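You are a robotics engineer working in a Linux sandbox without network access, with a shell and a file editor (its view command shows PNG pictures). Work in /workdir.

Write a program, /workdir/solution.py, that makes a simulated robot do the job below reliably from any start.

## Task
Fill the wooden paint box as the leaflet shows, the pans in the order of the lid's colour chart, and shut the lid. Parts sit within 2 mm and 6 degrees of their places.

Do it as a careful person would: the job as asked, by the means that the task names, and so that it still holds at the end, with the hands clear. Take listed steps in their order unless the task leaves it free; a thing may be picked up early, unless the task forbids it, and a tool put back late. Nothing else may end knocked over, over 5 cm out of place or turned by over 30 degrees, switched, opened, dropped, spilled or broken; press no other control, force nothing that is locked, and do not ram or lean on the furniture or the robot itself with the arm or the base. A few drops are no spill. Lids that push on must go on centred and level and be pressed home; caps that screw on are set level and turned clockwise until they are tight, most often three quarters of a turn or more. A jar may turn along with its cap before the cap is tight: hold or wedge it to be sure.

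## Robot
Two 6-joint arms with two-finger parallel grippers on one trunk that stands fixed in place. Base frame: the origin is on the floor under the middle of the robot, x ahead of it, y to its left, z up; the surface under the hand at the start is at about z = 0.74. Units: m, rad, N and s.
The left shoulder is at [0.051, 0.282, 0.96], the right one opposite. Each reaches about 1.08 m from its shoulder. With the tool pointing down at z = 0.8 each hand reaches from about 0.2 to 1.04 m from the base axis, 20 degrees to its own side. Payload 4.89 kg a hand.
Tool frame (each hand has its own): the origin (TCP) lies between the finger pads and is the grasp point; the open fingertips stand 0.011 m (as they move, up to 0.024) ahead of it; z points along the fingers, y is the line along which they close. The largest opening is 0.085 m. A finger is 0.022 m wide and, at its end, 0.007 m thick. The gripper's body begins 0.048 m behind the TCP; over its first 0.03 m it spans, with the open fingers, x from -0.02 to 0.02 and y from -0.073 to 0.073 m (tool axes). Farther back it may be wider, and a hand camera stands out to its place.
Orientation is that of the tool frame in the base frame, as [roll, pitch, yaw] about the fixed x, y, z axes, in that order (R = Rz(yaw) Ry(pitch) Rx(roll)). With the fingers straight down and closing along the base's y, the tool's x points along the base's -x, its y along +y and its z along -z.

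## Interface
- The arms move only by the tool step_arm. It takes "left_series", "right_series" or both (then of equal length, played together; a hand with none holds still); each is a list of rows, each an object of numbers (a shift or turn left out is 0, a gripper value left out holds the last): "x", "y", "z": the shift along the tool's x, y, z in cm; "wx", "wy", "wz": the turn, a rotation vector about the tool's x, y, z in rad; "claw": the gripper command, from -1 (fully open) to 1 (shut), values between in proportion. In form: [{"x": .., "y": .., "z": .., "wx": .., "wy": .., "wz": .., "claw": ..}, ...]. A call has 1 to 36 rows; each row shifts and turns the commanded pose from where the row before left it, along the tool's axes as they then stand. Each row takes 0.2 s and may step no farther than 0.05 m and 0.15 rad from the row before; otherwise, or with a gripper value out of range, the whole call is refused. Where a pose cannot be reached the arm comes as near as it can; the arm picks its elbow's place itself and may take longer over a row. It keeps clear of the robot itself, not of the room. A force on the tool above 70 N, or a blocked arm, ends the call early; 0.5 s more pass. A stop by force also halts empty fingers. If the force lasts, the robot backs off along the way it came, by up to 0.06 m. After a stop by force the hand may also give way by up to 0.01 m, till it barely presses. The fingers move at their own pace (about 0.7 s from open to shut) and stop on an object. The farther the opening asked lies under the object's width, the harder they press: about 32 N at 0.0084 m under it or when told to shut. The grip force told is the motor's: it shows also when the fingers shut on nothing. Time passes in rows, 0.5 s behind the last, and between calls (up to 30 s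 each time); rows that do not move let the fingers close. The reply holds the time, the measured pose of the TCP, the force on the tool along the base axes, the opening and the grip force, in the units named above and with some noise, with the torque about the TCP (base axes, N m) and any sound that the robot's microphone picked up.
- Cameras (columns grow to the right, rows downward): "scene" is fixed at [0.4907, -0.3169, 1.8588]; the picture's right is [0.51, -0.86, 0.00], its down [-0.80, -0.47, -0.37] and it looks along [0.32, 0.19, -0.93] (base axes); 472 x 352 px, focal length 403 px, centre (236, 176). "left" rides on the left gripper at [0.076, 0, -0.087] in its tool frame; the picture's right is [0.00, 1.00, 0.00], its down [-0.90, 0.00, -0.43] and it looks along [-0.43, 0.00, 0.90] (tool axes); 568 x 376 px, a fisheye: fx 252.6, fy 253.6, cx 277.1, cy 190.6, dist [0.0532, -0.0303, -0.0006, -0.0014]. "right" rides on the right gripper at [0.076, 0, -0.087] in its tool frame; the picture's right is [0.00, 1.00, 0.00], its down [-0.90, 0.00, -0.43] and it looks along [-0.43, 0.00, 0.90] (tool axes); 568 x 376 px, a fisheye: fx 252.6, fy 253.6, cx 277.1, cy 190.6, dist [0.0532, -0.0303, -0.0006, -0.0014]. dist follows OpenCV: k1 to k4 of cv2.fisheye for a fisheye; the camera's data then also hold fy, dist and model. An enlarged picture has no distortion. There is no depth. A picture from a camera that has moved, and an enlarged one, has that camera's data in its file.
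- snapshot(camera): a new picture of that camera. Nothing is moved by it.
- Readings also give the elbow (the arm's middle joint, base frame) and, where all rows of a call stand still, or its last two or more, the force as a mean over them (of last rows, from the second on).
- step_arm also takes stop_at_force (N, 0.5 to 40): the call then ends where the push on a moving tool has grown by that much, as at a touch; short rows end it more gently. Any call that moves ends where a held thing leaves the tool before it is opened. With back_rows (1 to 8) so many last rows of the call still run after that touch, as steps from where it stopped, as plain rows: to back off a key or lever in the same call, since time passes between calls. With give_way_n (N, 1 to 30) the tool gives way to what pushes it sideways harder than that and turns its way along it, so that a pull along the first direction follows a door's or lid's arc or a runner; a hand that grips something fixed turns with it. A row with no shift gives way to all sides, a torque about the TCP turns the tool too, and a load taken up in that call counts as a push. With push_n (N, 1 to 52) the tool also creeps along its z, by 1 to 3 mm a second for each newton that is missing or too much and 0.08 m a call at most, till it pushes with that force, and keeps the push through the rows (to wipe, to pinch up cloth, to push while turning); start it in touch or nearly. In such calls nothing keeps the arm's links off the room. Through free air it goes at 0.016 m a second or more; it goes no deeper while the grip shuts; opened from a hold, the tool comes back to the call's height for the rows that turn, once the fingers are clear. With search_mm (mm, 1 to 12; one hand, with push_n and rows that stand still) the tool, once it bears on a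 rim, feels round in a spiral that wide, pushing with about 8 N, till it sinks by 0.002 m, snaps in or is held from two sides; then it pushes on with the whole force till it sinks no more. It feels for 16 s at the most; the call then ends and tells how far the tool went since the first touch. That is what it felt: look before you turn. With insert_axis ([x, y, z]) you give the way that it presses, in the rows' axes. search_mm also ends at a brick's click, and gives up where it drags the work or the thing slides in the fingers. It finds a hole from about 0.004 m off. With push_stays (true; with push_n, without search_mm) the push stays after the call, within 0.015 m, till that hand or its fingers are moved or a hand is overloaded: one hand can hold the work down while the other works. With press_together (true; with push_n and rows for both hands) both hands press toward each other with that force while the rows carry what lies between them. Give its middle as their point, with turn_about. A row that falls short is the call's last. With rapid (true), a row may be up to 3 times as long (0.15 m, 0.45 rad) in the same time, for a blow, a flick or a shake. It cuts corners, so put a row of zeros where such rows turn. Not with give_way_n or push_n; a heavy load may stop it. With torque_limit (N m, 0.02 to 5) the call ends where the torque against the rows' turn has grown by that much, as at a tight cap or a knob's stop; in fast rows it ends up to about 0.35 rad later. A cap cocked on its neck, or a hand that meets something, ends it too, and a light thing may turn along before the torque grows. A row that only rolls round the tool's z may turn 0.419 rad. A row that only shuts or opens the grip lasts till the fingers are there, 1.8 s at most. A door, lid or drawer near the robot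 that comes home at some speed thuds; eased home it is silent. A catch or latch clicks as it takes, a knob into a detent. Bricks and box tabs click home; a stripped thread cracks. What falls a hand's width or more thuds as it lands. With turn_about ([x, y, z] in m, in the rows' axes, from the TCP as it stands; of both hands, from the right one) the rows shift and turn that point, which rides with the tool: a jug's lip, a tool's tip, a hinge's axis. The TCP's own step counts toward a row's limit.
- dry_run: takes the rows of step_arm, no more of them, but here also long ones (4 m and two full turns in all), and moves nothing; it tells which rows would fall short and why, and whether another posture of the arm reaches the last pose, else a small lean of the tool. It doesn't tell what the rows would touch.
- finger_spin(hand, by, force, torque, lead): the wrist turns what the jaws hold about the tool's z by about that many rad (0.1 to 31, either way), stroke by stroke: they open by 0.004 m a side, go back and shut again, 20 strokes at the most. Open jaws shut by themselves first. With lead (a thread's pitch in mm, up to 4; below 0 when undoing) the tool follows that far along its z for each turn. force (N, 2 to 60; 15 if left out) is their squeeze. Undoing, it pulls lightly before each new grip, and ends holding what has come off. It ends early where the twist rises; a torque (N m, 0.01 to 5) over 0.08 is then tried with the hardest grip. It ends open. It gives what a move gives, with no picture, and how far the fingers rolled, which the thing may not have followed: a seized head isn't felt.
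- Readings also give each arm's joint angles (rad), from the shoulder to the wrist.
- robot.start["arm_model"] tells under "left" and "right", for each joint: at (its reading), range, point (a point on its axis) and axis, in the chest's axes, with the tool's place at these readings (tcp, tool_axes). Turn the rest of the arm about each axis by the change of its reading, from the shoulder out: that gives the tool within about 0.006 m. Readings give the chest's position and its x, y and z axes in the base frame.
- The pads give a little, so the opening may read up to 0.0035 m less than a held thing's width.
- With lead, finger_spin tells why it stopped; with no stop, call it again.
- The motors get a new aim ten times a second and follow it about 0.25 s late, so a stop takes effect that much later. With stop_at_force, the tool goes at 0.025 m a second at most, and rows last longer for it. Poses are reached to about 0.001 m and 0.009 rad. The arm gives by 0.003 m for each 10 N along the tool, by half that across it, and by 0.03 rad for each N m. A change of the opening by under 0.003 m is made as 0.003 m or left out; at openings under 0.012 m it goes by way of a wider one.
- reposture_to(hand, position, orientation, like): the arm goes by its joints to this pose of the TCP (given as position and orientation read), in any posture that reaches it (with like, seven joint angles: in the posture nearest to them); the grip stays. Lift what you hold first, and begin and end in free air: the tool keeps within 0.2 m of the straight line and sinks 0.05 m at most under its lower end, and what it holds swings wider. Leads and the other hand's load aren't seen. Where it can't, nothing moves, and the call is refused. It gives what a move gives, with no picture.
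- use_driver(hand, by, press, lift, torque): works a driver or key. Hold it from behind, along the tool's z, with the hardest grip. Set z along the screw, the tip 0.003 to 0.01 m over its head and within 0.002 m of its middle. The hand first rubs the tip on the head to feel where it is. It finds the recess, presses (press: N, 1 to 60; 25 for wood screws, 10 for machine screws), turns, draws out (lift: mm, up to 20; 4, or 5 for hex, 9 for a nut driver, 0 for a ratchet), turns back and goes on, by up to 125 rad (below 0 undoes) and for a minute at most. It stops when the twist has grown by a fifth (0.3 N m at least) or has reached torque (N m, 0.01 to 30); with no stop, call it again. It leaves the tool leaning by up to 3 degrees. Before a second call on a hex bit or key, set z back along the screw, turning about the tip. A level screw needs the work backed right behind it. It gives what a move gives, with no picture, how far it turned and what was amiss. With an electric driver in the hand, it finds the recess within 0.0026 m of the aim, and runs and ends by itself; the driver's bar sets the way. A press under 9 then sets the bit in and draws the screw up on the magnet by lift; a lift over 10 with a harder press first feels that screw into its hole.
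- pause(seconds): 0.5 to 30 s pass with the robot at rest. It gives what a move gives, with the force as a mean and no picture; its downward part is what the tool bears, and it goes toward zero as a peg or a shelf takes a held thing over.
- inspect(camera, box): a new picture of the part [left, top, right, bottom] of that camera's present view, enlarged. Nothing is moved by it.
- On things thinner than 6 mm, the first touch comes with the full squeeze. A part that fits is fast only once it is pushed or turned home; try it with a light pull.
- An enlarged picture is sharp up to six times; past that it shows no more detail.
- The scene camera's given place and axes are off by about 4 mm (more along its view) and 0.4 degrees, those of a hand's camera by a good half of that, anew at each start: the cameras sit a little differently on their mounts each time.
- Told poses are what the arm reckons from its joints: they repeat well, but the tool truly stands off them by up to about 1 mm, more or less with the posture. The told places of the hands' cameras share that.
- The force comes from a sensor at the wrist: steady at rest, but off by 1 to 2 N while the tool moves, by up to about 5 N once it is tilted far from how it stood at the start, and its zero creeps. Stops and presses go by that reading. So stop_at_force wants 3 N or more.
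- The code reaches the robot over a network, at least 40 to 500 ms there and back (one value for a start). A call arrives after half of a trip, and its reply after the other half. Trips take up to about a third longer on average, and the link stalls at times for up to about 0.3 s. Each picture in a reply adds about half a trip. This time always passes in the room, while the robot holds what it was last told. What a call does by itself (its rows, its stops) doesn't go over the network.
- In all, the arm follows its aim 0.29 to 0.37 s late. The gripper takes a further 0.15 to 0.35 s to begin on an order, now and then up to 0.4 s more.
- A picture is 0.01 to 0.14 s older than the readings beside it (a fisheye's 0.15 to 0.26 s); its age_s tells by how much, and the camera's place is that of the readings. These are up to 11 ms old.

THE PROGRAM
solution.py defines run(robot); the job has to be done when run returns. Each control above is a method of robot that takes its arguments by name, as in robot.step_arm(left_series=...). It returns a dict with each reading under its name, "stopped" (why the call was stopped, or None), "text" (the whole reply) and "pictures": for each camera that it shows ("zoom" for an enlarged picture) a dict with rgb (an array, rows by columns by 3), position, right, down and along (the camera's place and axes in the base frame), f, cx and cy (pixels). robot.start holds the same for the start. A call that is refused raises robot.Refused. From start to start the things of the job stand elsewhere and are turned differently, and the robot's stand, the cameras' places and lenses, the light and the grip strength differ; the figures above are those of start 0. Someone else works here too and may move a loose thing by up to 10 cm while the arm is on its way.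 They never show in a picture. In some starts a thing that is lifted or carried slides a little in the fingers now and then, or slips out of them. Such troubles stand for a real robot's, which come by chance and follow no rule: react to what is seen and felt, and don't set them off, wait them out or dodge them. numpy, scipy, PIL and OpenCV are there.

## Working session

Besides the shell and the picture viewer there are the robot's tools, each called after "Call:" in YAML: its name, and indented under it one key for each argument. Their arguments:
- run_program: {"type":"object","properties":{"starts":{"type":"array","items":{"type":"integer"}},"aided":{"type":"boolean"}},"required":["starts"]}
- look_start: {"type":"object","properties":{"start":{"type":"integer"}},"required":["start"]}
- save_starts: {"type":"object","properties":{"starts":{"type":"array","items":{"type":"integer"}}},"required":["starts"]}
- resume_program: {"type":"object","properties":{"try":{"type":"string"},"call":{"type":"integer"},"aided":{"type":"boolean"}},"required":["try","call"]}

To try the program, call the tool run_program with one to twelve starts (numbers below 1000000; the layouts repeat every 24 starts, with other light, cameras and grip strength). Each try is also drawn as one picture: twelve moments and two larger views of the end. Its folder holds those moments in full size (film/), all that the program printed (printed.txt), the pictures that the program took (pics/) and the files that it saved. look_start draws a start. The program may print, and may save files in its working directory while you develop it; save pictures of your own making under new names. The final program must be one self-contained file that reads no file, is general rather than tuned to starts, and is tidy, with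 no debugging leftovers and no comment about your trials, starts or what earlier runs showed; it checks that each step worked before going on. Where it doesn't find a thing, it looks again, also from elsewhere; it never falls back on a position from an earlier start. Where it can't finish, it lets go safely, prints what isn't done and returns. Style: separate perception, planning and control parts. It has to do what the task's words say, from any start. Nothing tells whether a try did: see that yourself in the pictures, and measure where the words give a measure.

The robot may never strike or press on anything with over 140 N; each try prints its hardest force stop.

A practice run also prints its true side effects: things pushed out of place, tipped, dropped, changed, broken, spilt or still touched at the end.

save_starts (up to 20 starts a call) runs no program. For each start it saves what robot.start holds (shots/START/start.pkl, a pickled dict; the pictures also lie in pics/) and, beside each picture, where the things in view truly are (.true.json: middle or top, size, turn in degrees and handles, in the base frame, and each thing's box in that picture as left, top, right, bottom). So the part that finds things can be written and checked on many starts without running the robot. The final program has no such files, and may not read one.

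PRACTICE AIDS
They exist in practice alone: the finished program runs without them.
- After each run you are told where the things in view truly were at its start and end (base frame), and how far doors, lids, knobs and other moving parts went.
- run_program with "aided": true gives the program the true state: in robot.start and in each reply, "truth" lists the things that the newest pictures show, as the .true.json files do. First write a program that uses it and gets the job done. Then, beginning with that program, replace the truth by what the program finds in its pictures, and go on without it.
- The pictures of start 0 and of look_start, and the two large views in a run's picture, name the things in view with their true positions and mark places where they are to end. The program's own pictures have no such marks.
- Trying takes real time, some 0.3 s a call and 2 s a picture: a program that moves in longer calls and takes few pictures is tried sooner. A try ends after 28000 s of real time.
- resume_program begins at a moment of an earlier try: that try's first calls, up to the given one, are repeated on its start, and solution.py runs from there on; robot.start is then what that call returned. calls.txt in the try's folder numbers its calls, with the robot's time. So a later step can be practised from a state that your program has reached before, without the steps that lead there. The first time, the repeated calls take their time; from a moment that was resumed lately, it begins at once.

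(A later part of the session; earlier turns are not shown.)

```bash
cd /workdir; cat src/c_perception.py
```

```text
# ----------------------------------------------------------------------------
# Perception
# ----------------------------------------------------------------------------

class View:
    """A picture together with the camera that took it."""

    def __init__(self, picture, pose, balance, tool=None, hand=()):
        self.pose, self.eye, self.tool, self.hand = pose, place(pose), tool, list(hand)
        self.focal = np.array([picture["f"], picture.get("fy", picture["f"])])
        self.centre = np.array([picture["cx"], picture["cy"]])
        self.fisheye = picture["dist"] if picture.get("model") == "fisheye" else None
        self.rgb = (picture["rgb"] * balance).astype(np.float32)
        self.size = np.array(self.rgb.shape[1::-1])
        most, least = self.rgb.max(axis=2), self.rgb.min(axis=2)
        self.channels = {"light": most, "white": 2 * least - most}

    def project(self, points):
        local = (points - self.eye) @ self.pose[:3, :3]
        radius = length(local[..., :2]) + 1e-12
        angle = np.minimum(np.arctan2(radius, local[..., 2]), 1.5)
        if self.fisheye is None:
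            spread = np.tan(angle)
        else:
            spread = angle * np.polyval([*self.fisheye[::-1], 1], angle ** 2)
        return self.centre + self.focal * local[..., :2] * (spread / radius)[..., None]

    def frames(self, points):
        """Tells for each point whether it lies within the picture."""
        pixels = self.project(points)
        inside = ((pixels > 2) & (pixels < self.size - 3)).all(axis=-1)
        return inside if self.fisheye is None else inside & (length((pixels - self.centre) / self.focal) < 1.08)

    def sees(self, points, blockers=()):
        """Tells for each point whether it lies within the picture and isn't hidden."""
        seen = self.frames(points)
        for block in [*self.hand, *blockers]:
            seen[seen] = ~block.hides(self.eye, points[seen])
        return seen

    def sample(self, image, points):
        pixels = self.project(points).astype(np.float32)
        return cv2.remap(image, pixels[..., 0], pixels[..., 1], cv2.INTER_LINEAR,
                         borderMode=cv2.BORDER_REPLICATE)

    def colour(self, points):
        return np.median(self.sample(self.rgb, points[None])[0], axis=0)

    def pixel_size(self, points):
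        return length(points - self.eye) / self.focal[0]


def camera_pose(picture):
    axes = np.column_stack([picture["right"], picture["down"], picture["along"]])
    return frame(Rotation.from_matrix(axes).as_matrix(), picture["position"])


def white_balance(picture):
    """Gains that make the grey of the table and the walls neutral."""
    rgb = picture["rgb"].reshape(-1, 3).astype(float)
    grey = np.median(rgb[(rgb.min(axis=1) > 0.65 * rgb.max(axis=1)) & (rgb.min(axis=1) > 50)], axis=0)
    return grey.mean() / grey


# --- Outlines: the edges that a thing shows to an eye, in the thing's frame ---

# Points on edges, the edges' directions and the side that is darker in the channel.
# The form is "step", "either" (a step one way or the other) or "ridge" (a bright line).
Edges = namedtuple("Edges", "points along darker channel form")


def edges(pieces, channel, form="step"):
    return Edges(*(np.concatenate(column) for column in zip(*pieces)), channel, form)


def line(start, end, darker, spacing=1.5 * MM):
    start, end = np.array(start, float), np.array(end, float)
    count = max(2, round(length(end - start) / spacing))
    points = start + np.outer((np.arange(count) + 0.5) / count, end - start)
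    return points, np.tile(unit(end - start), (count, 1)), np.tile(darker, (count, 1))


def rectangle_sides(half_x, half_y, corner=2.5 * MM):
    """Start, end and outward direction of each side, short of the corners."""
    for s in (-1, 1):
        yield np.array([s * half_x, corner - half_y, 0]), np.array([s * half_x, half_y - corner, 0]), s * X
        yield np.array([corner - half_x, s * half_y, 0]), np.array([half_x - corner, s * half_y, 0]), s * Y


def circle(centre, radius, count=48):
    angles = np.arange(count) * 2 * np.pi / count
    outward = np.column_stack([np.cos(angles), np.sin(angles), 0 * angles])
    return centre + radius * outward, np.cross(Z, outward), -outward


def box_outline(eye):
    mouths = [(well, 14.8 * MM, 20.8 * MM) for well in PAN_WELLS]
    mouths += [(OTHER_WELLS[WAX], 22.9 * MM, 13.9 * MM), (OTHER_WELLS[BRUSH], 88.5 * MM, 9.3 * MM)]
    pieces = [line(a + [*well, 0], b + [*well, 0], -out, 4 * MM)
              for well, half_x, half_y in mouths for a, b, out in rectangle_sides(half_x, half_y)]
    pieces += [line(a, b, out, 3 * MM) for a, b, out in rectangle_sides(*BOX.half[:2]) if out[1] <= 0]
    pieces.append(circle([*OTHER_WELLS[CUP], 0], 23.8 * MM, 36))
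    return [edges(pieces, "light")]


def foot_edges(kind, eye, rounding):
    """The lower edges of those upright faces of a part that the eye sees well."""
    half = np.array(kind.size) / 2
    return [rounded_edge(a - half[2] * Z, b - half[2] * Z, out, -Z, rounding, eye)
            for a, b, out in rectangle_sides(*half[:2]) if unit(eye - a) @ out > 0.15]


def rounded_edge(start, end, face, other_face, radius, eye):
    """The line along which a rounded edge between two faces bounds the thing for the eye."""
    grazed = unit(np.cross(end - start, eye - start))
    grazed *= np.sign(grazed @ (face + other_face))
    inset = radius * (grazed - face - other_face)
    return line(start + inset, end + inset, grazed)


def pan_outline(eye):
    half_x, half_y, top = np.array(PAN.size) / 2
    paint, rim = [], []
    for a, b, out in rectangle_sides(half_x - 1.5 * MM, half_y - 1.5 * MM, 1.5 * MM):
        level = top * Z - (0.8 * MM * Z if (eye - a) @ out < 0 else 0)
        paint.append(line(a + level, b + level, -out))
    for a, b, out in rectangle_sides(half_x, half_y):
        if (eye - a) @ out < 0:
            rim.append(line(a + top * Z, b + top * Z, out))
    return [edges(paint, "white"), edges(rim + foot_edges(PAN, eye, 0.5 * MM), "white")]


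def wax_outline(eye):
    half_x, half_y, top = np.array(WAX.size) / 2
    rounding = 1.8 * MM
    upper = [rounded_edge(a + top * Z, b + top * Z, out, Z, rounding, eye)
             for a, b, out in rectangle_sides(half_x, half_y) if unit(eye - a) @ out <= 0.15]
    return [edges(upper + foot_edges(WAX, eye, rounding), "white")]


def cup_outline(eye):
    radius, _, top = np.array(CUP.size) / 2
    return [edges([circle(top * Z, radius - 0.5 * MM, 72)], "light", "ridge")]


def brush_outline(eye):
    across = unit(np.cross(eye, X))
    up = np.cross(X, across)
    handle = [line(s * 7 * MM * across - 0.055 * X, s * 7 * MM * across + 0.028 * X, -s * across, 2.5 * MM)
              for s in (-1, 1)]
    for x, rise, inward in ((-0.085, 5 * MM, X), (0.035, 5 * MM, -X)):
        middle = x * X + (-rise if eye[0] < x < 0 else rise) * up
        handle.append(line(middle - 2 * MM * across, middle + 2 * MM * across, inward, 0.3 * MM))
    return [edges(handle, "light")]


def finger_outline(width):
    tip, pieces = tip_reach(width), []
    for s in (-1, 1):
        y = s * (width / 2 - 0.1 * MM)
        pieces += [line([-5 * MM, y, tip], [5 * MM, y, tip], -Z, 0.5 * MM),
                   line([-0.011, y, tip - 0.006], [-0.011, y, tip - 0.03], X, MM),
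                   line([0.0101, y + s * MM, tip - 0.0021], [0.0101, y + s * 5 * MM, tip - 0.0021], -Z, 0.3 * MM)]
    return [edges(pieces, "light")]


def leaflet_outline(eye):
    sheet = turn(-SHEET_SLOPE * Y) @ shift(SHEET_HEIGHT / 2)
    return [edges([line(apply(sheet, a), apply(sheet, b), sheet[:3, :3] @ out, 8 * MM)
                   for a, b, out in rectangle_sides(SHEET_HEIGHT / 2, SHEET_WIDTH / 2)], "light")]


OUTLINES = {PAN: pan_outline, WAX: wax_outline, CUP: cup_outline, BRUSH: brush_outline}


# --- Fitting an outline to a picture ---

# support: the share of the visible outline that lies on edges; shown: the share that is visible.
Fit = namedtuple("Fit", "pose support shown")


def find_edges(view, pose, group, reach, blockers):
    """For each visible point: the point, the way across its edge, and how far off the picture's edge is."""
    points = apply(pose, group.points)
    seen = view.sees(points, blockers)
    if not seen.any():
        return np.empty((0, 3)), np.empty((0, 3)), np.empty(0)
    points, axes = points[seen], pose[:3, :3]
    across = unit(np.cross(group.along[seen] @ axes.T, points - view.eye))
    across *= np.sign((across * (group.darker[seen] @ axes.T)).sum(axis=1))[:, None]
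    step = np.median(view.pixel_size(points)) / 2
    reach = max(reach, 3 * step)
    count = int(reach / step) + 4
    offsets = np.arange(-count, count + 1) * step
    probes = points[:, None] + offsets[:, None] * across[:, None]
    profile = view.sample(view.channels[group.channel], probes)
    if group.form == "ridge":
        sigma = max(1.5, 0.35 * MM / step)
        strength = -gaussian_filter1d(profile, sigma, axis=1, order=2, mode="nearest") * sigma ** 2
    else:
        strength = -gaussian_filter1d(profile, 1.5, axis=1, order=1, mode="nearest")
    if group.form == "either":
        strength = np.abs(strength)
    strength /= view.sample(view.channels["light"], probes).mean(axis=1, keepdims=True) + 20
    before, here, after = strength[:, :-2], strength[:, 1:-1], strength[:, 2:]
    peaks = np.where((here >= before) & (here > after) & (here > 0.012), here, 0)
    best = (np.arange(len(points)),
            (np.sqrt(peaks) * np.exp(-0.5 * (offsets[1:-1] / reach) ** 2)).argmax(axis=1))
    bend = np.minimum(before[best] - 2 * here[best] + after[best], -1e-9)
    found = offsets[1:-1][best[1]] + step * (before[best] - after[best]) / (2 * bend)
    return group.points[seen], across @ axes, np.where(peaks[best] > 0, found, np.nan)


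def fit(view, outline, guess, slack, reach, blockers=()):
    """Moves an outline from the guess onto the picture's edges, which are within reach of it.

    slack is how far the guess may be off: along, then about, each of the thing's axes.
    """
    stiffness = 1 / (np.array(slack) + 1e-6) ** 2
    pixel = view.pixel_size(place(guess))
    tolerance = max(0.45 * MM, 0.9 * pixel)
    moved, pose = np.zeros(6), guess
    for span in (*np.geomspace(reach, 1.5 * tolerance, 4), 1.5 * tolerance):
        groups = outline(apply(inverse(pose), view.eye))
        found = [find_edges(view, pose, group, span, blockers) for group in groups]
        points, across, offsets = (np.concatenate(column) for column in zip(*found))
        valid = np.isfinite(offsets)
        if valid.sum() < 8:
            return Fit(guess, 0.0, 0.0)
        slopes = np.hstack([across, np.cross(points, across)])[valid]
        change = np.zeros(6)
        for scale in np.geomspace(2 * span, max(span / 3, tolerance), 6):
            errors = offsets[valid] - slopes @ change
            weighted = slopes.T / (tolerance * (1 + (errors / scale) ** 2)) ** 2
            change = np.linalg.solve(weighted @ slopes + np.diag(stiffness),
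                                     weighted @ offsets[valid] - stiffness * moved)
        moved += change
        pose = pose @ shift(*change[:3]) @ turn(change[3:])
    return Fit(pose, (np.abs(errors) < tolerance).sum() / len(points),
               len(points) / sum(len(group.points) for group in groups))


def level_slack(distance, angle):
    return distance, distance, 0, 0, 0, angle


def free_slack(distance, angle):
    return (distance,) * 3 + (angle,) * 3


# --- Searching a level plane for an outline ---

class Plan:
    """A picture redrawn on a square of a level plane, as if seen from above."""

    def __init__(self, view, middle, radius, cell, blockers=()):
        self.view, self.cell = view, cell
        steps = np.arange(-radius, radius, cell)
        self.points = middle + steps[:, None, None] * X + steps[None, :, None] * Y
        coarse = view.sees(self.points[1::3, 1::3], blockers).astype(np.float32)
        self.seen = cv2.resize(coarse, self.points.shape[:2]) > 0.9
        blur = 0.4 * cell / view.pixel_size(middle) + 0.01
        stack = cv2.GaussianBlur(np.dstack(list(view.channels.values())), (0, 0), blur)
        self.channels = dict(zip(view.channels, cv2.split(view.sample(stack, self.points))))

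    def directions(self, channel, signed):
        """The way to the darker side at each cell as a complex number, near 1 long on an edge."""
        smooth = cv2.GaussianBlur(self.channels[channel], (0, 0), 0.7)
        along_x, along_y = np.gradient(smooth)
        slope = -(along_x + 1j * along_y)
        faint = 0.025 * (cv2.blur(self.channels["light"], (15, 15)) + 20)
        ways = slope / np.hypot(np.abs(slope), faint) * self.seen
        return ways if signed else ways * slope / (np.abs(slope) + 1e-6)

    def matches(self, group, period, least, most):
        """The poses on the plane where the edges match best, at most so many, best first."""
        signed = group.form == "step"
        spectrum = fft.fft2(self.directions(group.channel, signed))
        spots = (group.points[:, 0] + 1j * group.points[:, 1]) / self.cell
        ways = group.darker[:, 0] + 1j * group.darker[:, 1]
        angles = np.linspace(0, period, max(1, round(period * np.abs(spots).max() / 2.5)), endpoint=False)
        best, best_angle = np.zeros(self.seen.shape), np.zeros(self.seen.shape)
        for angle in angles:
            spin = np.exp(1j * angle)
            stencil = np.zeros(self.seen.shape, np.complex64)
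            cells = np.round(spots * spin)
            np.add.at(stencil, (cells.real.astype(int), cells.imag.astype(int)),
                      (ways * spin) ** (1 if signed else 2) / len(spots))
            score = fft.ifft2(spectrum * fft.fft2(stencil).conj()).real
            best_angle[score > best] = angle
            best = np.maximum(best, score)
        rows, columns = np.nonzero((best >= cv2.dilate(best, np.ones((9, 9)))) & (best > least))
        return [shift(*self.points[rows[i], columns[i]]) @ turn(best_angle[rows[i], columns[i]] * Z)
                for i in np.argsort(-best[rows, columns])[:most]]


def patch(half_x, half_y, z=0.0):
    return np.array([(x, y, z) for x in np.linspace(-half_x, half_x, 5) for y in np.linspace(-half_y, half_y, 5)])


def footprint(view, height):
    """The point at this height around which a view shows the most."""
    ahead = view.pose[:3, 2] if view.tool is None else unit(view.pose[:3, 2] - 0.4 * view.pose[:3, 1])
    return view.eye + ahead * (height - view.eye[2]) / min(ahead[2], -0.3) * [1, 1, 0] + (height - view.eye[2]) * Z


# --- The room and the box ---

def calibrated_mount(view, width):
    """The camera's true pose in the tool's frame, from where the fingertips show; None if they don't."""
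    view.hand = []
    found = fit(view, lambda eye: finger_outline(width), view.tool, free_slack(4 * MM, 0.1 * DEG), 7 * MM)
    return inverse(found.pose) @ view.pose if found.support > 0.75 else None


def table_edge(views, normal, candidates, stretch):
    """Of the candidate positions along the normal, that of the straight border of the table."""
    points = TABLE * Z + candidates[:, None, None] * normal + np.linspace(*stretch, 40)[:, None] * (X + Y - normal)
    total, count = np.zeros(len(candidates)), np.full(len(candidates), 15.0)
    for view in views:
        before, after = (view.sample(view.channels["white"], points + s * 0.008 * normal) for s in (-1, 1))
        seen = view.sees(points)
        total += (np.tanh((after - before) / 12) * seen).sum(axis=1)
        count += seen.sum(axis=1)
    return candidates[np.abs(total / count).argmax()]


def table_borders(views):
    """The x of the table's front edge and of the wall behind it, and the y of the wall to its right."""
    return (table_edge(views, X, np.arange(0.3, 0.6, 0.004), (-0.4, 0.4)),
            table_edge(views, X, np.arange(1.1, 1.4, 0.004), (0.0, 0.5)),
            table_edge(views, Y, np.arange(-1.0, -0.6, 0.004), (0.5, 0.9)))


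def find_leaflet(views):
    """The pose at which the sheet's border stands out best in all the views; None if it doesn't."""
    group, = leaflet_outline(None)
    points, darker = group.points[::4], group.darker[::4]

    def best_of(xs, ys, angles, gap):
        origins = np.array([(x, y, TABLE) for x in xs for y in ys])
        choices = []
        for angle in angles:
            spin = turn(angle * Z)
            border = origins[:, None] + apply(spin, points)
            total, count = 0, 20
            for view in views:
                inner, outer = (view.sample(view.channels["light"], border + s * gap * apply(spin, darker))
                                for s in (-1, 1))
                seen = view.frames(border) & (np.minimum(inner, outer) > 45)
                total += (np.tanh((inner - outer) / 25) * seen).sum(axis=1)
                count += seen.sum(axis=1)
            best = (total / count).argmax()
            choices.append(((total / count)[best], *origins[best, :2], angle))
        return max(choices)

    _, x, y, angle = best_of(np.arange(0.8, 1.15, 0.015), np.arange(-0.7, 0.5, 0.02),
                             np.arange(-20, 21, 5) * DEG, 0.012)
    near = np.arange(-0.02, 0.021, 0.004)
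    score, x, y, angle = best_of(x + near, y + near, angle + np.arange(-4, 5) * DEG, 0.005)
    return shift(x, y, TABLE) @ turn(angle * Z) if score > 0.3 else None


def find_box(views, contents=()):
    """The pose of the open box, anywhere in the views; contents are blocks in its frame."""
    fits = []
    for view in views:
        plan = Plan(view, footprint(view, BOX_TOP), 0.4, 2.5 * MM)
        for guess in plan.matches(box_outline(None)[0], 2 * np.pi, 0.08, 4):
            blockers = [LID.moved(lid_pose(guess, LID_OPEN))] + [block.moved(guess) for block in contents]
            found = fit(view, box_outline, guess, level_slack(0.01, 3 * DEG), 4 * MM, blockers)
            if found.support > 0.6 and found.shown > 0.3:
                fits.append((found.support * found.shown / view.pixel_size(place(guess)), found.pose))
    return max(fits, key=lambda entry: entry[0])[1] if fits else None


def chart_colours(views, box, angle):
    """The colour of each spot of the lid's chart, lit so that the card is white; NaN where none is seen."""
    lid = lid_pose(box, angle)
    colours, sharpness = np.full((len(PAN_WELLS), 3), np.nan), np.zeros(len(PAN_WELLS))
    for i, (x, y) in enumerate(PAN_WELLS):
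        spot = apply(lid @ shift(x, -y, CHART_DEPTH), patch(5 * MM, 9 * MM))
        card = apply(lid @ shift(x, -0.017, CHART_DEPTH), patch(8 * MM, 4 * MM))
        for view in views:
            facing = unit(spot[12] - view.eye) @ lid[:3, 2]
            detail = facing / view.pixel_size(spot[12])
            if facing > 0.4 and detail > sharpness[i] and view.sees(np.vstack([spot, card])).all():
                colours[i], sharpness[i] = view.colour(spot) * 235 / (view.colour(card).mean() + 1), detail
    return colours


def paint_distances(colour):
    """How unlike each of the paints a colour is; its lightness counts for little."""
    def features(rgb):
        rgb = np.asarray(rgb, float) + 4
        return np.r_[rgb / rgb.sum(), 0.12 * np.log(rgb.max())]
    return np.array([length(features(colour) - features(paint)) for paint in PAINTS.values()])


def read_chart(views, box, angle):
    """The names of the paints in the order of the wells; None if the chart can't be read."""
    colours = chart_colours(views, box, angle)
    if np.isnan(colours).any():
        return None
    distances = np.array([paint_distances(colour) for colour in colours])
    spots, paints = linear_sum_assignment(distances)
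    return [list(PAINTS)[i] for i in paints] if distances[spots, paints].mean() < 0.12 else None


# --- The parts ---

Sighting = namedtuple("Sighting", "name pose quality")


def identify(view, kind, pose):
    """The name of the part that shows at this pose; None if it doesn't look like one of its kind."""
    def colour(x, half_x, half_y):
        return view.colour(apply(pose @ shift(x), patch(half_x, half_y, kind.size[2] / 2)))

    half_x, half_y, top = np.array(kind.size) / 2
    around = np.vstack([line(a, b, out, 5 * MM)[0] for a, b, out in rectangle_sides(half_x + 0.012, half_y + 0.012)])
    ground = view.colour(apply(pose, around))
    if kind is PAN:
        rim = np.vstack([line(a, b, out)[0] for a, b, out in rectangle_sides(half_x - 0.7 * MM, half_y - 0.7 * MM)])
        white, paint = view.colour(apply(pose, rim + top * Z)), colour(0, 7 * MM, 12 * MM)
        distances = paint_distances(paint * 215 / max(white.max(), 1.8 * ground.min(), 1))
        if distances.min() < 0.16 and white.min() > 0.45 * white.max() and white.min() > 0.7 * ground.min():
            return list(PAINTS)[distances.argmin()] + " pan"
    elif kind is WAX:
        face = colour(0, 15 * MM, 7 * MM)
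        if face.min() > 0.75 * face.max() and face.min() > 1.3 * ground.min():
            return kind.name
    elif kind is CUP:
        inside = colour(0, 13 * MM, 13 * MM)
        if inside.min() > 0.65 * inside.max():
            return kind.name
    else:
        axis = [view.colour(apply(pose @ shift(x), patch(half, 2 * MM))) for x, half in ((-0.025, 0.05), (0.067, 0.004))]
        handle, hair = axis
        hair_shown = view.sees(apply(pose, [0.067 * X]))[0]
        if handle.max() < 0.65 * ground.max() and (hair[0] > 1.4 * hair[2] or not hair_shown):
            return kind.name
    return None


def find_parts(view, middle, radius, blockers, kinds=KINDS, floor=TABLE):
    """The parts that stand level on the floor within a radius of the middle."""
    sightings = []
    cell = np.clip(view.pixel_size(middle), MM, 1.5 * MM)
    for kind in kinds:
        outline, top = OUTLINES[kind], kind.size[2] / 2
        group = outline(10 * Z)[0]
        rise = group.points[:, 2].mean()
        plan = Plan(view, np.r_[middle[:2], floor + top + rise], radius + kind.size[0] / 2, cell, blockers)
        for match in plan.matches(group, kind.period, 0.3, 14 if kind is PAN else 4):
            found = fit(view, outline, match @ shift(z=-rise), level_slack(4 * MM, 8 * DEG * (kind is not CUP)),
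                        2.5 * MM, blockers)
            name = identify(view, kind, found.pose) if found.support > 0.55 and found.shown > 0.6 else None
            if name:
                quality = found.support * found.shown / (view.pixel_size(place(found.pose)) + MM)
                sightings.append(Sighting(name, found.pose, quality))
    return sightings
```

```bash
cd /workdir; cat src/d_planning.py; cat dev/t2.py dev/lay.py
```

```text
# ----------------------------------------------------------------------------
# Planning
# ----------------------------------------------------------------------------

# --- The arms ---

UPPER_ARM, FOREARM, WRIST_ASIDE, WRIST_AHEAD, WRIST_TO_TCP = 0.425, 0.392, 0.134, 0.1, 0.242
LEAST_BEND, MOST_BEND, MOST_ROLL = 0.3, 2.65, 2.95

# bend: the elbow's angle; roll: the last joint's; links: the middles of balls that cover forearm and wrist.
Posture = namedtuple("Posture", "reached bend roll links")
LINK_RADIUS = 0.047


def shoulder(side):
    return np.array([0.06, 0.42 * SIDES[side], 0.96])


def parked(side):
    return shift(0.4, 0.42 * SIDES[side], 1.0) @ DOWN


def outward(side, point):
    """The level direction from an arm's base to a point."""
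    return unit((point - shoulder(side)) * [1, 1, 0])


def posture(side, tools):
    """How an arm stands, elbow up and wrist outward, at each of the tool's poses."""
    pointing = tools[:, :3, 2]
    wrist = place(tools) - WRIST_TO_TCP * pointing
    x, y, _ = (wrist - shoulder(side)).T
    bearing = np.arctan2(y, x) + SIDES[side] * np.arcsin(np.minimum(WRIST_ASIDE / np.hypot(x, y), 1))
    leftward = np.column_stack([-np.sin(bearing), np.cos(bearing), 0 * bearing])
    ahead = unit(np.cross(pointing, leftward))
    aside = SIDES[side] * leftward
    corner = wrist - WRIST_AHEAD * ahead
    end = corner + WRIST_ASIDE * aside
    span = length(end - shoulder(side))
    bend = np.arccos(np.clip((span ** 2 - UPPER_ARM ** 2 - FOREARM ** 2) / (2 * UPPER_ARM * FOREARM), -1, 1))
    rise = np.arctan2(FOREARM * np.sin(bend), UPPER_ARM + FOREARM * np.cos(bend))[:, None]
    straight = unit(end - shoulder(side))
    elbow = shoulder(side) + UPPER_ARM * (np.cos(rise) * straight + np.sin(rise) * np.cross(straight, leftward))
    roll = np.arctan2((tools[:, :3, 1] * ahead).sum(axis=1), -(tools[:, :3, 0] * ahead).sum(axis=1))
    rods = [(elbow, end, 12), (end + 0.025 * aside, corner, 6), (corner - 0.025 * ahead, wrist, 5),
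            (wrist - 0.02 * pointing, wrist + 0.07 * pointing, 4)]
    links = np.concatenate([np.linspace(a, b, count, axis=1) for a, b, count in rods], axis=1)
    return Posture((bend > LEAST_BEND) & (bend < MOST_BEND) & (np.abs(roll) < MOST_ROLL), bend, roll, links)


def stance(side, tool):
    """A tool's pose as place, spin about the vertical and lean; these interpolate within the joints' limits."""
    pointing = tool[:3, 2]
    lean = unit(np.cross(-Z, pointing)) * np.arccos(np.clip(-pointing[2], -1, 1))
    x, y, _ = outward(side, place(tool))
    straight = np.arctan2(y, x) + 0.2 * SIDES[side]
    spin = straight + wrap(heading(turn(-lean) @ tool @ DOWN) - straight)
    if abs(spin - straight) > 2 and (spin - straight) * posture(side, tool[None]).roll[0] > 0:
        spin -= np.sign(spin - straight) * 2 * np.pi
    return np.r_[place(tool), spin, lean[:2]]


def tools_at(stances):
    leans = Rotation.from_rotvec(np.column_stack([stances[:, 4:], np.zeros(len(stances))]))
    tools = np.tile(np.eye(4), (len(stances), 1, 1))
    tools[:, :3, :3] = (leans * Rotation.from_rotvec(stances[:, 3:4] * Z)).as_matrix() @ DOWN[:3, :3]
    tools[:, :3, 3] = stances[:, :3]
    return tools


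def between(start, end, step, turn_step):
    """The tool's poses after the first stance up to the second, no farther apart than the steps."""
    way = end - start
    count = int(max(length(way[:3]) / step, (abs(way[3]) + length(way[4:])) / turn_step)) + 1
    return tools_at(np.linspace(start, end, count + 1)[1:])


def surface_points(block, spacing):
    """Points along the edges of a block."""
    steps = [np.linspace(-1, 1, int(2 * half / spacing) + 2) for half in block.half]
    grid = np.array(list(itertools.product(*steps)))
    return apply(block.pose, grid[(np.abs(grid) == 1).sum(axis=1) >= 2] * block.half)


@functools.lru_cache(maxsize=None)
def hand_points(millimetres):
    return np.vstack([surface_points(block, 9 * MM if place(block.pose)[2] > -0.015 else 25 * MM)
                      for block in hand_blocks(millimetres * MM)])


# --- Free space ---

class Space:
    """The room that one arm has while the other one is parked."""

    FAR = 0.04
    LOW_GAP, TALL_GAP = 1.5 * MM, 6 * MM
    LOW_TRANSIT, TALL_TRANSIT = 12 * MM, 22 * MM

    def __init__(self, world, side, without=None, lid=True):
        self.side, self.box = side, world.box
        other = -SIDES[side]
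        self.low = world.part_blocks(without) + [
            BOX.moved(shift(z=-4 * MM) @ world.box), Block.spanning((0, 2), (-2, 2), (0, TABLE - MM))]
        self.tall = world.tall_blocks()[0 if lid else 1:] + [
            Block.spanning((world.back - 0.01, 3), (-2, 2), (0, 2)),
            Block.spanning((0, 2), (-2, world.right + 0.01), (0, 2)),
            Block.spanning((-0.2, 0.47), (0.33 * other, 0.62 * other), (0.96, 1.4))]

    def gaps(self, tools, width, load=None):
        """The arm's posture, and the least distance from low and from tall things, at each pose."""
        arm = posture(self.side, tools)
        points = hand_points(round(width / MM))
        if load is not None:
            points = np.vstack([points, surface_points(load, 12 * MM)])
        cloud = points @ tools[:, :3, :3].transpose(0, 2, 1) + place(tools)[:, None]

        def nearest(blocks):
            gap = np.full(len(tools), self.FAR)
            for block in blocks:
                extent = np.abs(block.pose[:3, :3]) @ block.half + self.FAR
                close = np.nonzero(block.distance(place(tools)) < 0.19)[0]
                rows, columns = np.nonzero((np.abs(cloud[close] - place(block.pose)) < extent).all(axis=-1))
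                np.minimum.at(gap, close[rows], block.distance(cloud[close[rows], columns]))
            return gap

        links = np.min([block.distance(arm.links).min(axis=1) for block in self.tall], axis=0) - LINK_RADIUS
        return arm, nearest(self.low), np.minimum(nearest(self.tall), links)

    def cost(self, tools, width, load=None):
        """How awkward these poses are for the arm; infinite if it can't take them all."""
        tools = np.array(tools)
        if not posture(self.side, tools).reached.all():
            return np.inf
        arm, low, tall = self.gaps(tools, width, load)
        if low.min() < self.LOW_GAP or tall.min() < self.TALL_GAP:
            return np.inf
        return 5 * max(0.6 - arm.bend.min(), 0) + 80 * max(0.02 - tall.min(), 0) + 0.1 * np.abs(arm.roll).max()

    def waypoints(self, start, goal):
        """Stances that a route may pass: round the box, and near and above both of its ends."""
        ends = np.array([start, goal])
        places = [apply(self.box, [x, y, 0]) for x in (-0.24, 0, 0.24) for y in (-0.14, -0.02, 0.13, 0.31)]
        places += [end[:3] - back * outward(self.side, end[:3]) for end in ends for back in (0, 0.12, 0.25)]
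        found = [start, goal]
        for end, tool in zip(ends, tools_at(ends)):
            found += [end + np.r_[move, 0, 0, 0] for move in (0.03 * Z, -0.05 * tool[:3, 2], -0.12 * tool[:3, 2])]
            found += [end + np.r_[s * 0.07 * self.box[:3, i], 0, 0, 0] for i in (0, 1) for s in (-1, 1)]
        for point, height in itertools.product(places, (0.83, 1.0)):
            share = length(point[:2] - start[:2]) / (length(point[:2] - ends[:, :2]).sum() + 1e-9)
            away = np.cross(outward(self.side, point), Z)[:2]
            for spin in {round(start[3] + part * (goal[3] - start[3]), 1) for part in (share, round(share))}:
                options = np.array([np.r_[point[:2], height, spin, lean * away] for lean in (0, 0.25, 0.5)])
                found += list(options[posture(self.side, tools_at(options)).bend > 0.55][:1])
        return np.array(found)

    def route(self, start, goal, width, load=None):
        """The poses of a clear way from start to goal, kept low under a load; None if there is none."""
        nodes = self.waypoints(stance(self.side, start), stance(self.side, goal))
        _, low_ends, tall_ends = self.gaps(np.array([start, goal]), width, load)

        def roomy(tools):
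            arm, low, tall = self.gaps(tools, width, load)
            ease = 0.15 * length(place(tools)[:, None] - np.array([place(start), place(goal)])) - 2 * MM
            return ((arm.bend > 0.8 * LEAST_BEND) & (arm.bend < MOST_BEND) & (np.abs(arm.roll) < MOST_ROLL + 0.05)
                    & (low >= np.minimum((low_ends + ease).min(axis=1), self.LOW_TRANSIT))
                    & (tall >= np.minimum((tall_ends + ease).min(axis=1), self.TALL_TRANSIT)))

        nodes = np.vstack([nodes[:2], nodes[2:][roomy(tools_at(nodes[2:]))]])
        apart = nodes[:, None] - nodes
        costs = length(apart[..., :3]) + 0.03 * length(apart[..., 3:]) + 0.01
        if load is not None:
            costs *= 1 + 12 * np.maximum(np.maximum(nodes[:, None, 2], nodes[:, 2]) - 0.85, 0)
        came_from, queue = {}, [(0.0, 0.0, 0, 0)]
        while queue and 1 not in came_from:
            _, spent, node, parent = heapq.heappop(queue)
            if node in came_from or not all(roomy(between(nodes[parent], nodes[node], step, 9 * step)).all()
                                            for step in (0.06, 0.015)):
                continue
            came_from[node] = parent
            for other in set(range(len(nodes))) - set(came_from):
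                total = spent + costs[node, other]
                heapq.heappush(queue, (total + costs[other, 1], total, other, node))
        if 1 not in came_from:
            return None
        poses, node = [], 1
        while node:
            leg = list(between(nodes[came_from[node]], nodes[node], 0.04, 0.14))
            poses, node = leg + leg[-1:] + poses, came_from[node]
        return poses


# --- Grasps ---

PAD_CORNER, PAD_FLAT = 5 * MM, 6 * MM
STAND_OFF, HOVER = 0.045, 0.014

# tool: its pose in the part's frame; width: the part's between the pads; opening: the fingers' on the way in.
Grasp = namedtuple("Grasp", "tool width opening cost")
# spot: where on the table the part is put down for a new grasp; None if it goes into its well.
Transfer = namedtuple("Transfer", "side grasp seat spot cost")


def make_grasp(kind, spin, tilt, depth, play, cost=0.0):
    """A grasp from above; the tool is spun about the part's z and tilted about the line between the pads."""
    long, wide, high = kind.size
    width = wide if kind is CUP else wide * abs(np.cos(spin)) + long * abs(np.sin(spin))
    pivot = high / 2 - depth + PAD_CORNER + PAD_FLAT * abs(np.sin(tilt))
    tool = shift(z=pivot) @ turn(spin * Z) @ turn(-tilt * Y) @ DOWN @ shift(z=PAD_CORNER - tip_reach(width))
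    return Grasp(tool, width, width + 2 * play, cost + (tilt / (18 * DEG)) ** 2)


@functools.lru_cache(maxsize=None)
def seating_grasps(kind):
    """The grasps with which a part goes into its well, the handiest first."""
    spins = range(0, 360, 15 if kind is CUP else 180)
    return sorted((make_grasp(kind, spin * DEG, tilt * DEG, kind.grip_depth, play * MM, extra)
                   for spin in spins for tilt in range(-35, 36, 5) for play, extra in ((6, 0), (3, 1))),
                  key=lambda grasp: grasp.cost)


@functools.lru_cache(maxsize=None)
def fetching_grasps(kind):
    """The grasps with which a part can be fetched out of an awkward place, the handiest first."""
    skews = (0,) if kind is BRUSH else (0, -15, 15, -30, 30)
    spins = [(square + skew, 0 if kind is CUP else (skew / 9) ** 2)
             for square in range(0, 360, 180 if kind is BRUSH else 90) for skew in skews]
    holds = [(11, 6, 0), (11, 3, 1.5)] + ([] if kind is BRUSH else [(5, 3, 4)])
    return sorted((make_grasp(kind, spin * DEG, tilt * DEG, depth * MM, play * MM, skewed + extra)
                   for spin, skewed in spins for tilt in (0, -10, 10, -20, 20, -30, 30, -38, 38, -45, 45)
                   for depth, play, extra in holds), key=lambda grasp: grasp.cost)


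def approach(tool):
    """The poses on the way in to a grasp, from where the hand looks at the part."""
    return [tool @ shift(z=-back) for back in np.linspace(STAND_OFF, 0, 4)]


def lift(tool, kind, pose):
    """The poses on the way out with a part; out of a well it goes straight up."""
    up = shift(z=kind.well_depth + 0.012 if place(pose)[2] > BOX_TOP - 0.005 else 0.004) @ tool
    return [up @ shift(z=-back) for back in np.linspace(0, 0.04, 3)]


def descent(tool, depth):
    """The poses on the way down to where a part is let go, from above things that stand up to depth higher."""
    return [shift(z=up) @ tool for up in np.linspace(depth + HOVER, 0, 3)]


def pick_cost(space, kind, pose, grasp):
    tool = pose @ grasp.tool
    cost = space.cost(approach(tool), grasp.opening)
    if cost < np.inf:
        cost = max(cost, space.cost(lift(tool, kind, pose), grasp.width))
    return cost


def release_opening(width):
    return width + 7 * MM


def put_cost(space, kind, target, grasp):
    return space.cost(descent(target @ grasp.tool, kind.size[2]), release_opening(grasp.width))


def seats(part):
    """The poses in the box's frame that all put a part rightly into its well."""
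    step = part.kind.period or 15 * DEG
    return [part.seat @ turn(angle * Z) for angle in np.arange(0, 2 * np.pi - 1e-6, step)]


def seating_options(world, part, side):
    """Each grasp with which this arm can seat a part, with the best seat for it and the cost."""
    space, options, known = Space(world, side, part), [], {}
    for grasp in seating_grasps(part.kind):
        costs = []
        for seat in seats(part):
            key = (np.round(seat @ grasp.tool, 4) + 0.0).tobytes()
            if key not in known:
                known[key] = put_cost(space, part.kind, world.box @ seat, grasp)
            costs.append(known[key])
        if min(costs) < np.inf:
            options.append(Transfer(side, grasp, seats(part)[np.argmin(costs)], None, grasp.cost + min(costs)))
    return options


def best_pick(world, part, pose, options):
    """The cheapest of the options once the pick at this pose is counted in; None if none allows it."""
    spaces, best = {side: Space(world, side, part) for side in SIDES}, None
    for option in sorted(options, key=lambda option: option.cost):
        if best and option.cost >= best.cost:
            break
        cost = option.cost + pick_cost(spaces[option.side], part.kind, pose, option.grasp)
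        if cost < (best.cost if best else np.inf):
            best = option._replace(cost=cost)
    return best


def plan_seating(world, part):
    """How one arm can take a part from where it lies straight into its well; None if neither can."""
    options = [option for side in SIDES for option in seating_options(world, part, side)]
    return best_pick(world, part, part.pose, options)


def free_spots(world, part, near):
    """Places on the table with room all round for a part while the lid is open, the handiest first."""
    room = part.kind.size[0] / 2 + 0.04
    spots = np.array([(x, y, TABLE + part.kind.size[2] / 2) for x in np.arange(world.front + 0.03 + room, 0.9, 0.03)
                      for y in np.arange(max(world.right + 0.28, -0.45), 0.42, 0.03)])
    opened = replace(world, lid=LID_OPEN)
    for block in world.part_blocks(part) + [BOX.moved(world.box)]:
        spots = spots[block.distance(spots) > room]
    for block in opened.tall_blocks():
        spots = spots[np.minimum(block.distance(spots), block.distance(spots + 0.15 * Z)) > room + 0.04]
    return spots[np.argsort(length(spots - near) + 0.7 * length(spots - place(world.box)) + spots[:, 0])]


def plan_fetch(world, part):
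    """How one arm can take a part to a place from which it can be seated; None if neither can."""
    opened = replace(world, lid=LID_OPEN)
    onward = sorted((option for side in SIDES for option in seating_options(opened, part, side)),
                    key=lambda option: option.cost)
    onward = [option for option in onward if option.cost < onward[0].cost + 1.5][:8]
    options = [Transfer(side, grasp, None, None, grasp.cost) for side in SIDES for grasp in fetching_grasps(part.kind)]
    fetch = best_pick(world, part, part.pose, options)
    if fetch is None:
        return None
    space = Space(world, fetch.side, part)
    for spot in free_spots(world, part, place(part.pose)):
        choices = []
        for angle in np.arange(-6, 6) * 30 * DEG:
            target = shift(*spot) @ turn((heading(part.pose) + angle) * Z)
            cost = put_cost(space, part.kind, target, fetch.grasp)
            then = best_pick(opened, part, target, onward) if cost < 1.5 else None
            if then and then.cost < onward[0].cost + 2:
                choices.append(fetch._replace(spot=target, cost=fetch.cost + cost + then.cost + 0.1 * abs(angle)))
        if choices:
            return min(choices, key=lambda choice: choice.cost)
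    return None


# --- The lid ---

LID_BITE, LID_PLAY = 10 * MM, 10 * MM

Swing = namedtuple("Swing", "side tools widths")


def cage(box, angle, along, lean, tilt, flipped):
    """The tool's pose and opening that take the lid's free edge loosely between the fingers.

    lean tips the tool about the hinge's direction, tilt about the line between its pads.
    """
    slant = angle - np.pi / 2 + lean
    edge = apply(lid_pose(np.eye(4), angle), [(along, -LID.half[1], z) for z in (0, 2 * LID.half[2])])
    axes = turn(lean * X)
    across, up = axes[:3, 1], axes[:3, 2]
    level = (edge @ up).min() - LID_BITE
    cuts = np.r_[edge @ across, edge @ across - (edge @ up - level) * np.tan(slant)]
    width = np.ptp(cuts) + LID_PLAY
    pivot = along * X + (cuts.min() + cuts.max()) / 2 * across + (level + PAD_CORNER + PAD_FLAT * abs(np.sin(tilt))) * up
    hold = turn(-tilt * Y) @ turn(flipped * np.pi * Z) @ DOWN @ shift(z=PAD_CORNER - tip_reach(min(width, 0.085)))
    return box @ shift(*pivot) @ axes @ hold, width


def swing_for(world, side, angles, *hold):
    """A swing of the lid through these angles with one hold on it, and its cost."""
    tools, widths = zip(*(cage(world.box, angle, *hold) for angle in angles))
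    swing = Swing(side, [tools[0] @ shift(z=-STAND_OFF), *tools, tools[-1] @ shift(z=-STAND_OFF)],
                  [widths[0], *widths, widths[-1]])
    if max(widths) > 0.085 or not posture(side, np.array(swing.tools)).reached.all():
        return swing, np.inf
    space, cost = Space(world, side, lid=False), 0.0
    for tool, width, angle in zip(swing.tools, swing.widths, [angles[0], *angles, angles[-1]]):
        lid, points = LID.moved(lid_pose(world.box, angle)), hand_points(round(width / MM))
        body = apply(tool, points[points[:, 2] < -0.03])
        if lid.distance(body).min() < 8 * MM or lid.distance(posture(side, tool[None]).links).min() < 0.06:
            return swing, np.inf
        cost = max(cost, space.cost([tool], width))
    return swing, cost


def plan_swings(world, goal):
    """Ways to lead the lid to an angle, the best first. Near shut the fingers have to let it go."""
    found = []
    for side, along, lean, tilt, flipped in itertools.product(
            SIDES, (-0.085, -0.045, 0.045, 0.085), np.arange(-20, 31, 10) * DEG, np.arange(-30, 31, 15) * DEG, (0, 1)):
        last = max(goal, 22 * DEG - lean, 6 * DEG)
        hold = along, lean, tilt, flipped
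        ends = [cage(world.box, angle, *hold)[0] for angle in (world.lid, last)]
        if posture(side, np.array(ends)).reached.all():
            cost = swing_for(world, side, np.linspace(world.lid, last, 5), *hold)[1]
            cost += (tilt / (18 * DEG)) ** 2 + (lean / (30 * DEG)) ** 2 + 6 * (last - goal) + 5 * abs(along)
            found.append((cost, side, last, hold))
    for cost, side, last, hold in sorted(found):
        if cost < np.inf:
            angles = np.linspace(world.lid, last, 2 + int(abs(world.lid - last) / (2.5 * DEG)))
            swing, cost = swing_for(world, side, angles, *hold)
            if cost < np.inf:
                yield swing


# --- Places to look from, and to press at ---

def aimed_poses(world, side, point, distance, width, without=None):
    """Clear poses of the tool that point at a spot from this distance, with their costs, the handiest first."""
    space, found = Space(world, side, without), []
    leans = [0 * Z] + [angle * DEG * np.array([np.cos(way), np.sin(way), 0])
                       for angle in (15, 30, 45) for way in np.arange(8) * np.pi / 4]
    for lean, spin in itertools.product(leans, np.arange(8) * np.pi / 4):
        tool = shift(*point) @ turn(lean) @ turn(spin * Z) @ DOWN @ shift(z=-distance)
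        cost = space.cost([tool], width) + (length(lean) / (25 * DEG)) ** 2
        if cost < np.inf:
            found.append((cost, side, tool))
    return sorted(found, key=lambda entry: entry[0])


def plan_looks(world, point, active, facing=Z):
    """Arms and poses from which a hand's camera sees a spot whose face is turned that way, the best first."""
    found = []
    around = point + np.vstack([0 * Z, 0.02 * X, -0.02 * X, 0.02 * Y, -0.02 * Y]) * (facing[2] > 0.9)
    for side, distance in itertools.product(SIDES, (0.12, 0.22)):
        for cost, _, tool in aimed_poses(world, side, point, distance, 0.085):
            eye = apply(tool, [0.076, 0, -0.087])
            squarely = unit(eye - point) @ facing
            if squarely > 0.5 and not any(block.hides(eye, around).any() for block in world.tall_blocks()):
                found.append((cost + 8 * (1 - squarely) + 5 * distance + 0.7 * (side != active), side, tool))
    return [entry[1:] for entry in sorted(found, key=lambda entry: entry[0])]

import time,sys
for f in 'a_common b_shapes c_perception d_planning'.split(): exec(open(f'/workdir/src/{f}.py').read())
exec(open('/workdir/dev/lay.py').read())
def tl(g): return round(np.arccos(-g.tool[2,2])/DEG)
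for i in map(int,sys.argv[1:]):
    t=time.time();W=make_world(i);out=[];at={s:parked(s) for s in SIDES}
    def go(side,goal,w,load=None,wo=None):
        o=[s for s in SIDES if s!=side][0]
        if not np.allclose(at[o],parked(o)):
            if Space(W,o).route(at[o],parked(o),.05) is None: out.append('!PARK')
            at[o]=parked(o)
        r=Space(W,side,wo).route(at[side],goal,w,load);at[side]=goal
        if r is None: out.append('!ROUTE'+('L' if load else ''))
        elif load and max(place(p)[2] for p in r)>.9: out.append('^')
    def do(p,tr):
        tool=p.pose@tr.grasp.tool;go(tr.side,approach(tool)[0],tr.grasp.opening);at[tr.side]=lift(tool,p.kind,p.pose)[-1]
        tg=tr.spot if tr.spot is not None else W.box@tr.seat
        go(tr.side,descent(tg@tr.grasp.tool,p.kind.size[2])[0],tr.grasp.width,part_block(p.kind,inverse(tr.grasp.tool)),p)
        p.pose=tg;p.seated=tr.spot is None
        out.append(('F:' if tr.spot is not None else '')+p.name[:4]+tr.side[0].upper()+str(tl(tr.grasp))+(f'w{tr.grasp.width*1000:.0f}' if tr.spot is not None else ''))
    def lid(a):
        s=next(plan_swings(W,a),None)
        if s is None: out.append('!LID');return
        go(s.side,s.tools[0],s.widths[0]);at[s.side]=s.tools[-1];W.lid=a;out.append(f'LID{a/DEG:.0f}{s.side[0]}{np.arccos(-s.tools[0][2,2])/DEG:.0f}n{len(s.tools)}')
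    def blocked(): return [p for p in W.parts if p.pose is not None and not plan_seating(replace(W,lid=LID_OPEN),p) and not plan_fetch(replace(W,lid=LID_OPEN),p)]
    B=blocked()
    if B:
        lid(LID_UPRIGHT)
        for p in B:
            tr=plan_fetch(W,p)
            if tr: do(p,tr)
        lid(LID_OPEN)
    for p in W.parts:
        if p.pose is None: p.seated=True;continue
        for k in range(2):
            tr=plan_seating(W,p) or plan_fetch(W,p)
            if tr is None: out.append('!!'+p.name);break
            do(p,tr)
            if p.seated:break
    lid(0)
    print(i,' '.join(out),round(time.time()-t),flush=True)
import json
LEAF={0:(1.0,-.42,0)}
def layout(i):
    T={}
    for c in ['scene','left','right']:
        for t in json.load(open(f'/workdir/shots/{i}/pics/000_{c}.true.json'))['things']: T[t['name']]=t
    return T
def make_world(i):
    import pickle,os
    T=layout(i);b=T['wooden paint box'];box=shift(*b['centre'][:2],BOX_TOP)@turn(b['yaw']*DEG*Z)
    f=f'/workdir/dev/room{i}.pkl'
    if not os.path.exists(f):
        S=pickle.load(open(f'/workdir/shots/{i}/start.pkl','rb'))
        V=[View(p,camera_pose(p),white_balance(p)) for p in S['pictures'].values()]
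        pickle.dump((table_borders(V[:1]),find_leaflet(V)),open(f,'wb'))
    bo,lf=pickle.load(open(f,'rb'))
    W=World(0.47,place(lf)[0]+.23,place(lf)[1]-.21-.1,lf,box)
    names=[(n+' pan',PAN,w) for n,w in zip(PAINTS,PAN_WELLS)]+[(k.name,k,w) for k,w in OTHER_WELLS.items()]
    for n,k,w in names:
        t=[t for m,t in T.items() if m.endswith(n)];p=None
        if t:
            t=t[0];yaw=t['yaw'] if k is not BRUSH else -88
            p=shift(*t['centre'][:2],TABLE+k.size[2]/2)@turn(yaw*DEG*Z)
        W.parts.append(Part(n,k,shift(*w,k.size[2]/2-k.well_depth),p))
    return W
```

```bash
kill -- -$(cat /tmp/bash_jobs.1000/a0082f150cb2/pid); cd /workdir; export OMP_NUM_THREADS=1 OPENBLAS_NUM_THREADS=1; sed -i 's/LOW_GAP, TALL_GAP = 1.5 \* MM, 6 \* MM/LOW_GAP, TALL_GAP = 1.5 * MM, 4 * MM/' src/d_planning.py; timeout 500 python3 -m cProfile -o /tmp/prof dev/t2.py 0; python3 -c "
import pstats;pstats.Stats('/tmp/prof').sort_stats('cumtime').print_stats(28)" | cut -c1-150; cat dev/probe_lib.py; cat dev/t1.py
```

```text
0 LID82l0n21 F:yellL10w38 LID125l0n21 yellL0 oranR0 red L5 pinkR25 purpL10 blueL10 tealR0 greeL10 browR5 F:blacL20w43 blacR15 F:wax L0w42 wax R25 wateL15 brusR5 LID0r20n51 36
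Thu Dec 24 01:58:37 2026    /tmp/prof

         21319082 function calls (21294953 primitive calls) in 36.546 seconds

   Ordered by: cumulative time
   List reduced from 2509 to 28 due to restriction <28>

   ncalls  tottime  percall  cumtime  percall filename:lineno(function)
    533/1    0.033    0.000   36.587   36.587 {built-in method builtins.exec}
        1    0.002    0.002   36.587   36.587 dev/t2.py:1(<module>)
     6884    0.461    0.000   18.573    0.003 <string>:111(gaps)
    10414    0.106    0.000   17.194    0.002 <string>:131(cost)
    13768    3.772    0.000   12.749    0.001 <string>:119(nearest)
        3    0.000    0.000   12.213    4.071 dev/t2.py:21(lid)
    25001    2.609    0.000   12.129    0.000 <string>:29(posture)
    81/80    0.000    0.000   11.869    0.148 {built-in method builtins.next}
        6    0.033    0.006   11.867    1.978 <string>:384(plan_swings)
      443    0.114    0.000   10.466    0.024 <string>:367(swing_for)
       35    0.004    0.000    9.477    0.271 dev/t2.py:7(go)
       28    0.002    0.000    9.453    0.338 <string>:300(plan_seating)
       48    0.043    0.001    9.442    0.197 <string>:158(route)
       16    0.001    0.000    9.137    0.571 dev/t2.py:15(do)
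       68    0.440    0.006    8.596    0.126 <string>:273(seating_options)
        1    0.001    0.001    7.849    7.849 dev/t2.py:25(blocked)
   321191    3.438    0.000    7.755    0.000 <string>:98(distance)
6093/4482    0.008    0.000    6.392    0.001 {built-in method builtins.all}
     2917    0.015    0.000    6.387    0.002 <string>:178(<genexpr>)
     1659    0.072    0.000    6.374    0.004 <string>:163(roomy)
     3564    0.019    0.000    5.211    0.001 <string>:263(put_cost)
      213    0.012    0.000    5.155    0.024 <string>:288(best_pick)
     3756    0.023    0.000    5.029    0.001 <string>:251(pick_cost)
        6    0.009    0.002    4.803    0.801 <string>:319(plan_fetch)
   407489    0.518    0.000    3.756    0.000 <string>:69(length)
  1145806    3.739    0.000    3.739    0.000 {method 'reduce' of 'numpy.ufunc' objects}


import numpy as np, pickle, time
from scipy.spatial.transform import Rotation as Rot
DOWN=np.diag([-1.,1.,-1.])
def rz(a): return Rot.from_rotvec([0,0,a]).as_matrix()
def rv(v): return Rot.from_rotvec(v).as_matrix()
class R0:
    def __init__(s,robot):
        s.r=robot; s.last=robot.start; s.log=[]; s.cmd={h:s.pose(h) for h in('left','right')}
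        s.truth={}
        s.upd(robot.start)
    def upd(s,r):
        t=r.get('truth')
        if t:
            for x in (t['things'] if isinstance(t,dict) else t): s.truth[x['name']]=x
    def pose(s,h): return np.array(s.last[h+'_position']),Rot.from_euler('xyz',s.last[h+'_orientation']).as_matrix()
    def go(s,h,p,R=None,claw=None,step=0.04,hold=0,**kw):
        p0,Ra=s.cmd[h]; p=np.array(p,float); R=Ra if R is None else R
        w=Rot.from_matrix(Ra.T@R).as_rotvec()
        n=max(1,int(np.ceil(max(np.linalg.norm(p-p0)/step,np.linalg.norm(w)/0.14))))
        rows=[];Rc=Ra
        for i in range(n):
            d=Rc.T@(p-p0)/n*100
            row=dict(x=d[0],y=d[1],z=d[2],wx=w[0]/n,wy=w[1]/n,wz=w[2]/n)
            if claw is not None: row['claw']=claw
            rows.append({k:float(v) for k,v in row.items()});Rc=Rc@rv(w/n)
        rows+=[{'x':0.0}]*hold
        for i in range(0,len(rows),36):
            s.last=s.r.step_arm(**{h+'_series':rows[i:i+36]},**kw); s.upd(s.last)
            if s.last['stopped']: break
        s.cmd[h]=(p,R) if not s.last['stopped'] else s.pose(h)
        return s.last
    def pic(s,cam,box=None,tag=''):
        r=s.r.snapshot(camera=cam) if box is None else s.r.inspect(camera=cam,box=[max(0,int(b)) for b in box])
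        s.upd(r)
        p=r['pictures']['zoom' if box is not None else cam]
        s.log.append(dict(tag=tag,cam=cam,pic=p,read={k:v for k,v in s.last.items() if k not in('pictures','truth')},truth=dict(s.truth)))
        return p
    def save(s): pickle.dump(s.log,open('log.pkl','wb'))
def proj(p,X):
    d=np.atleast_2d(X)-p['position']; x,y,z=d@p['right'],d@p['down'],d@p['along']
    if p.get('model')=='fisheye':
        r=np.hypot(x,y)+1e-12;t=np.arctan2(r,z);k=p['dist'];td=t*(1+k[0]*t**2+k[1]*t**4+k[2]*t**6+k[3]*t**8)
        return np.c_[p['cx']+p['f']*td*x/r,p['cy']+p['fy']*td*y/r]
    return np.c_[p['cx']+p['f']*x/z,p['cy']+p.get('fy',p['f'])*y/z]
import pickle,time
for f in 'a_common b_shapes c_perception'.split(): exec(open(f'/workdir/src/{f}.py').read())
np.set_printoptions(precision=4,suppress=True,linewidth=160)
S=pickle.load(open('shots/7/start.pkl','rb'));L=pickle.load(open('runs/008_start7/log.pkl','rb'))
told={};mount={};bal={c:white_balance(p) for c,p in S['pictures'].items()}
for h in SIDES:
    m=S['arm_model'][h];told[h]=inverse(frame(Rotation.from_matrix(np.array(m['tool_axes']).T).as_matrix(),np.array(m['tcp'])+S['chest position']))@camera_pose(S['pictures'][h]);mount[h]=told[h]
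def mk(l):
    h=l['cam'];tool=camera_pose(l['pic'])@inverse(told[h])
    return View(l['pic'],tool@mount[h],bal[h],tool,[b.grown(MM).moved(tool) for b in hand_blocks(l['read'][h+'_width'])[:-1]])
for l in L:
    if l['tag']=='fingers':
        h=l['cam'];v=mk(l);mount[h]=calibrated_mount(v,l['read'][h+'_width']);d=inverse(told[h])@mount[h];print(h,place(d)*1000,turn_vector(d)/DEG)
        v=mk(l);v.hand=[];print(np.round(find_edges(v,v.tool,finger_outline(.085)[0],MM,[])[2][::6]*1000,2))
V=[mk(l) for l in L if l['tag']=='survey']
if __name__=='__main__':
    sc=View(S['pictures']['scene'],camera_pose(S['pictures']['scene']),bal['scene'])
    t=time.time();print(table_borders(V+[sc]),time.time()-t)
    lf=find_leaflet(V+[sc]);print(place(lf@shift(.0965)),heading(lf)/DEG,time.time()-t)
    box=find_box(V);print(place(box),heading(box)/DEG,time.time()-t)
    print(chart_colours(V,box,LID_OPEN).round().tolist(),read_chart(V,box,LID_OPEN),time.time()-t)
    W=World(0,0,0,lf,box)
    for v in V:
        print([(s.name,(place(s.pose)[:2]*1000).round().astype(int).tolist(),round(heading(s.pose)/DEG),round(s.quality)) for s in find_parts(v,footprint(v,TABLE),.3,W.tall_blocks()+[BOX.moved(box)])],round(time.time()-t))
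```

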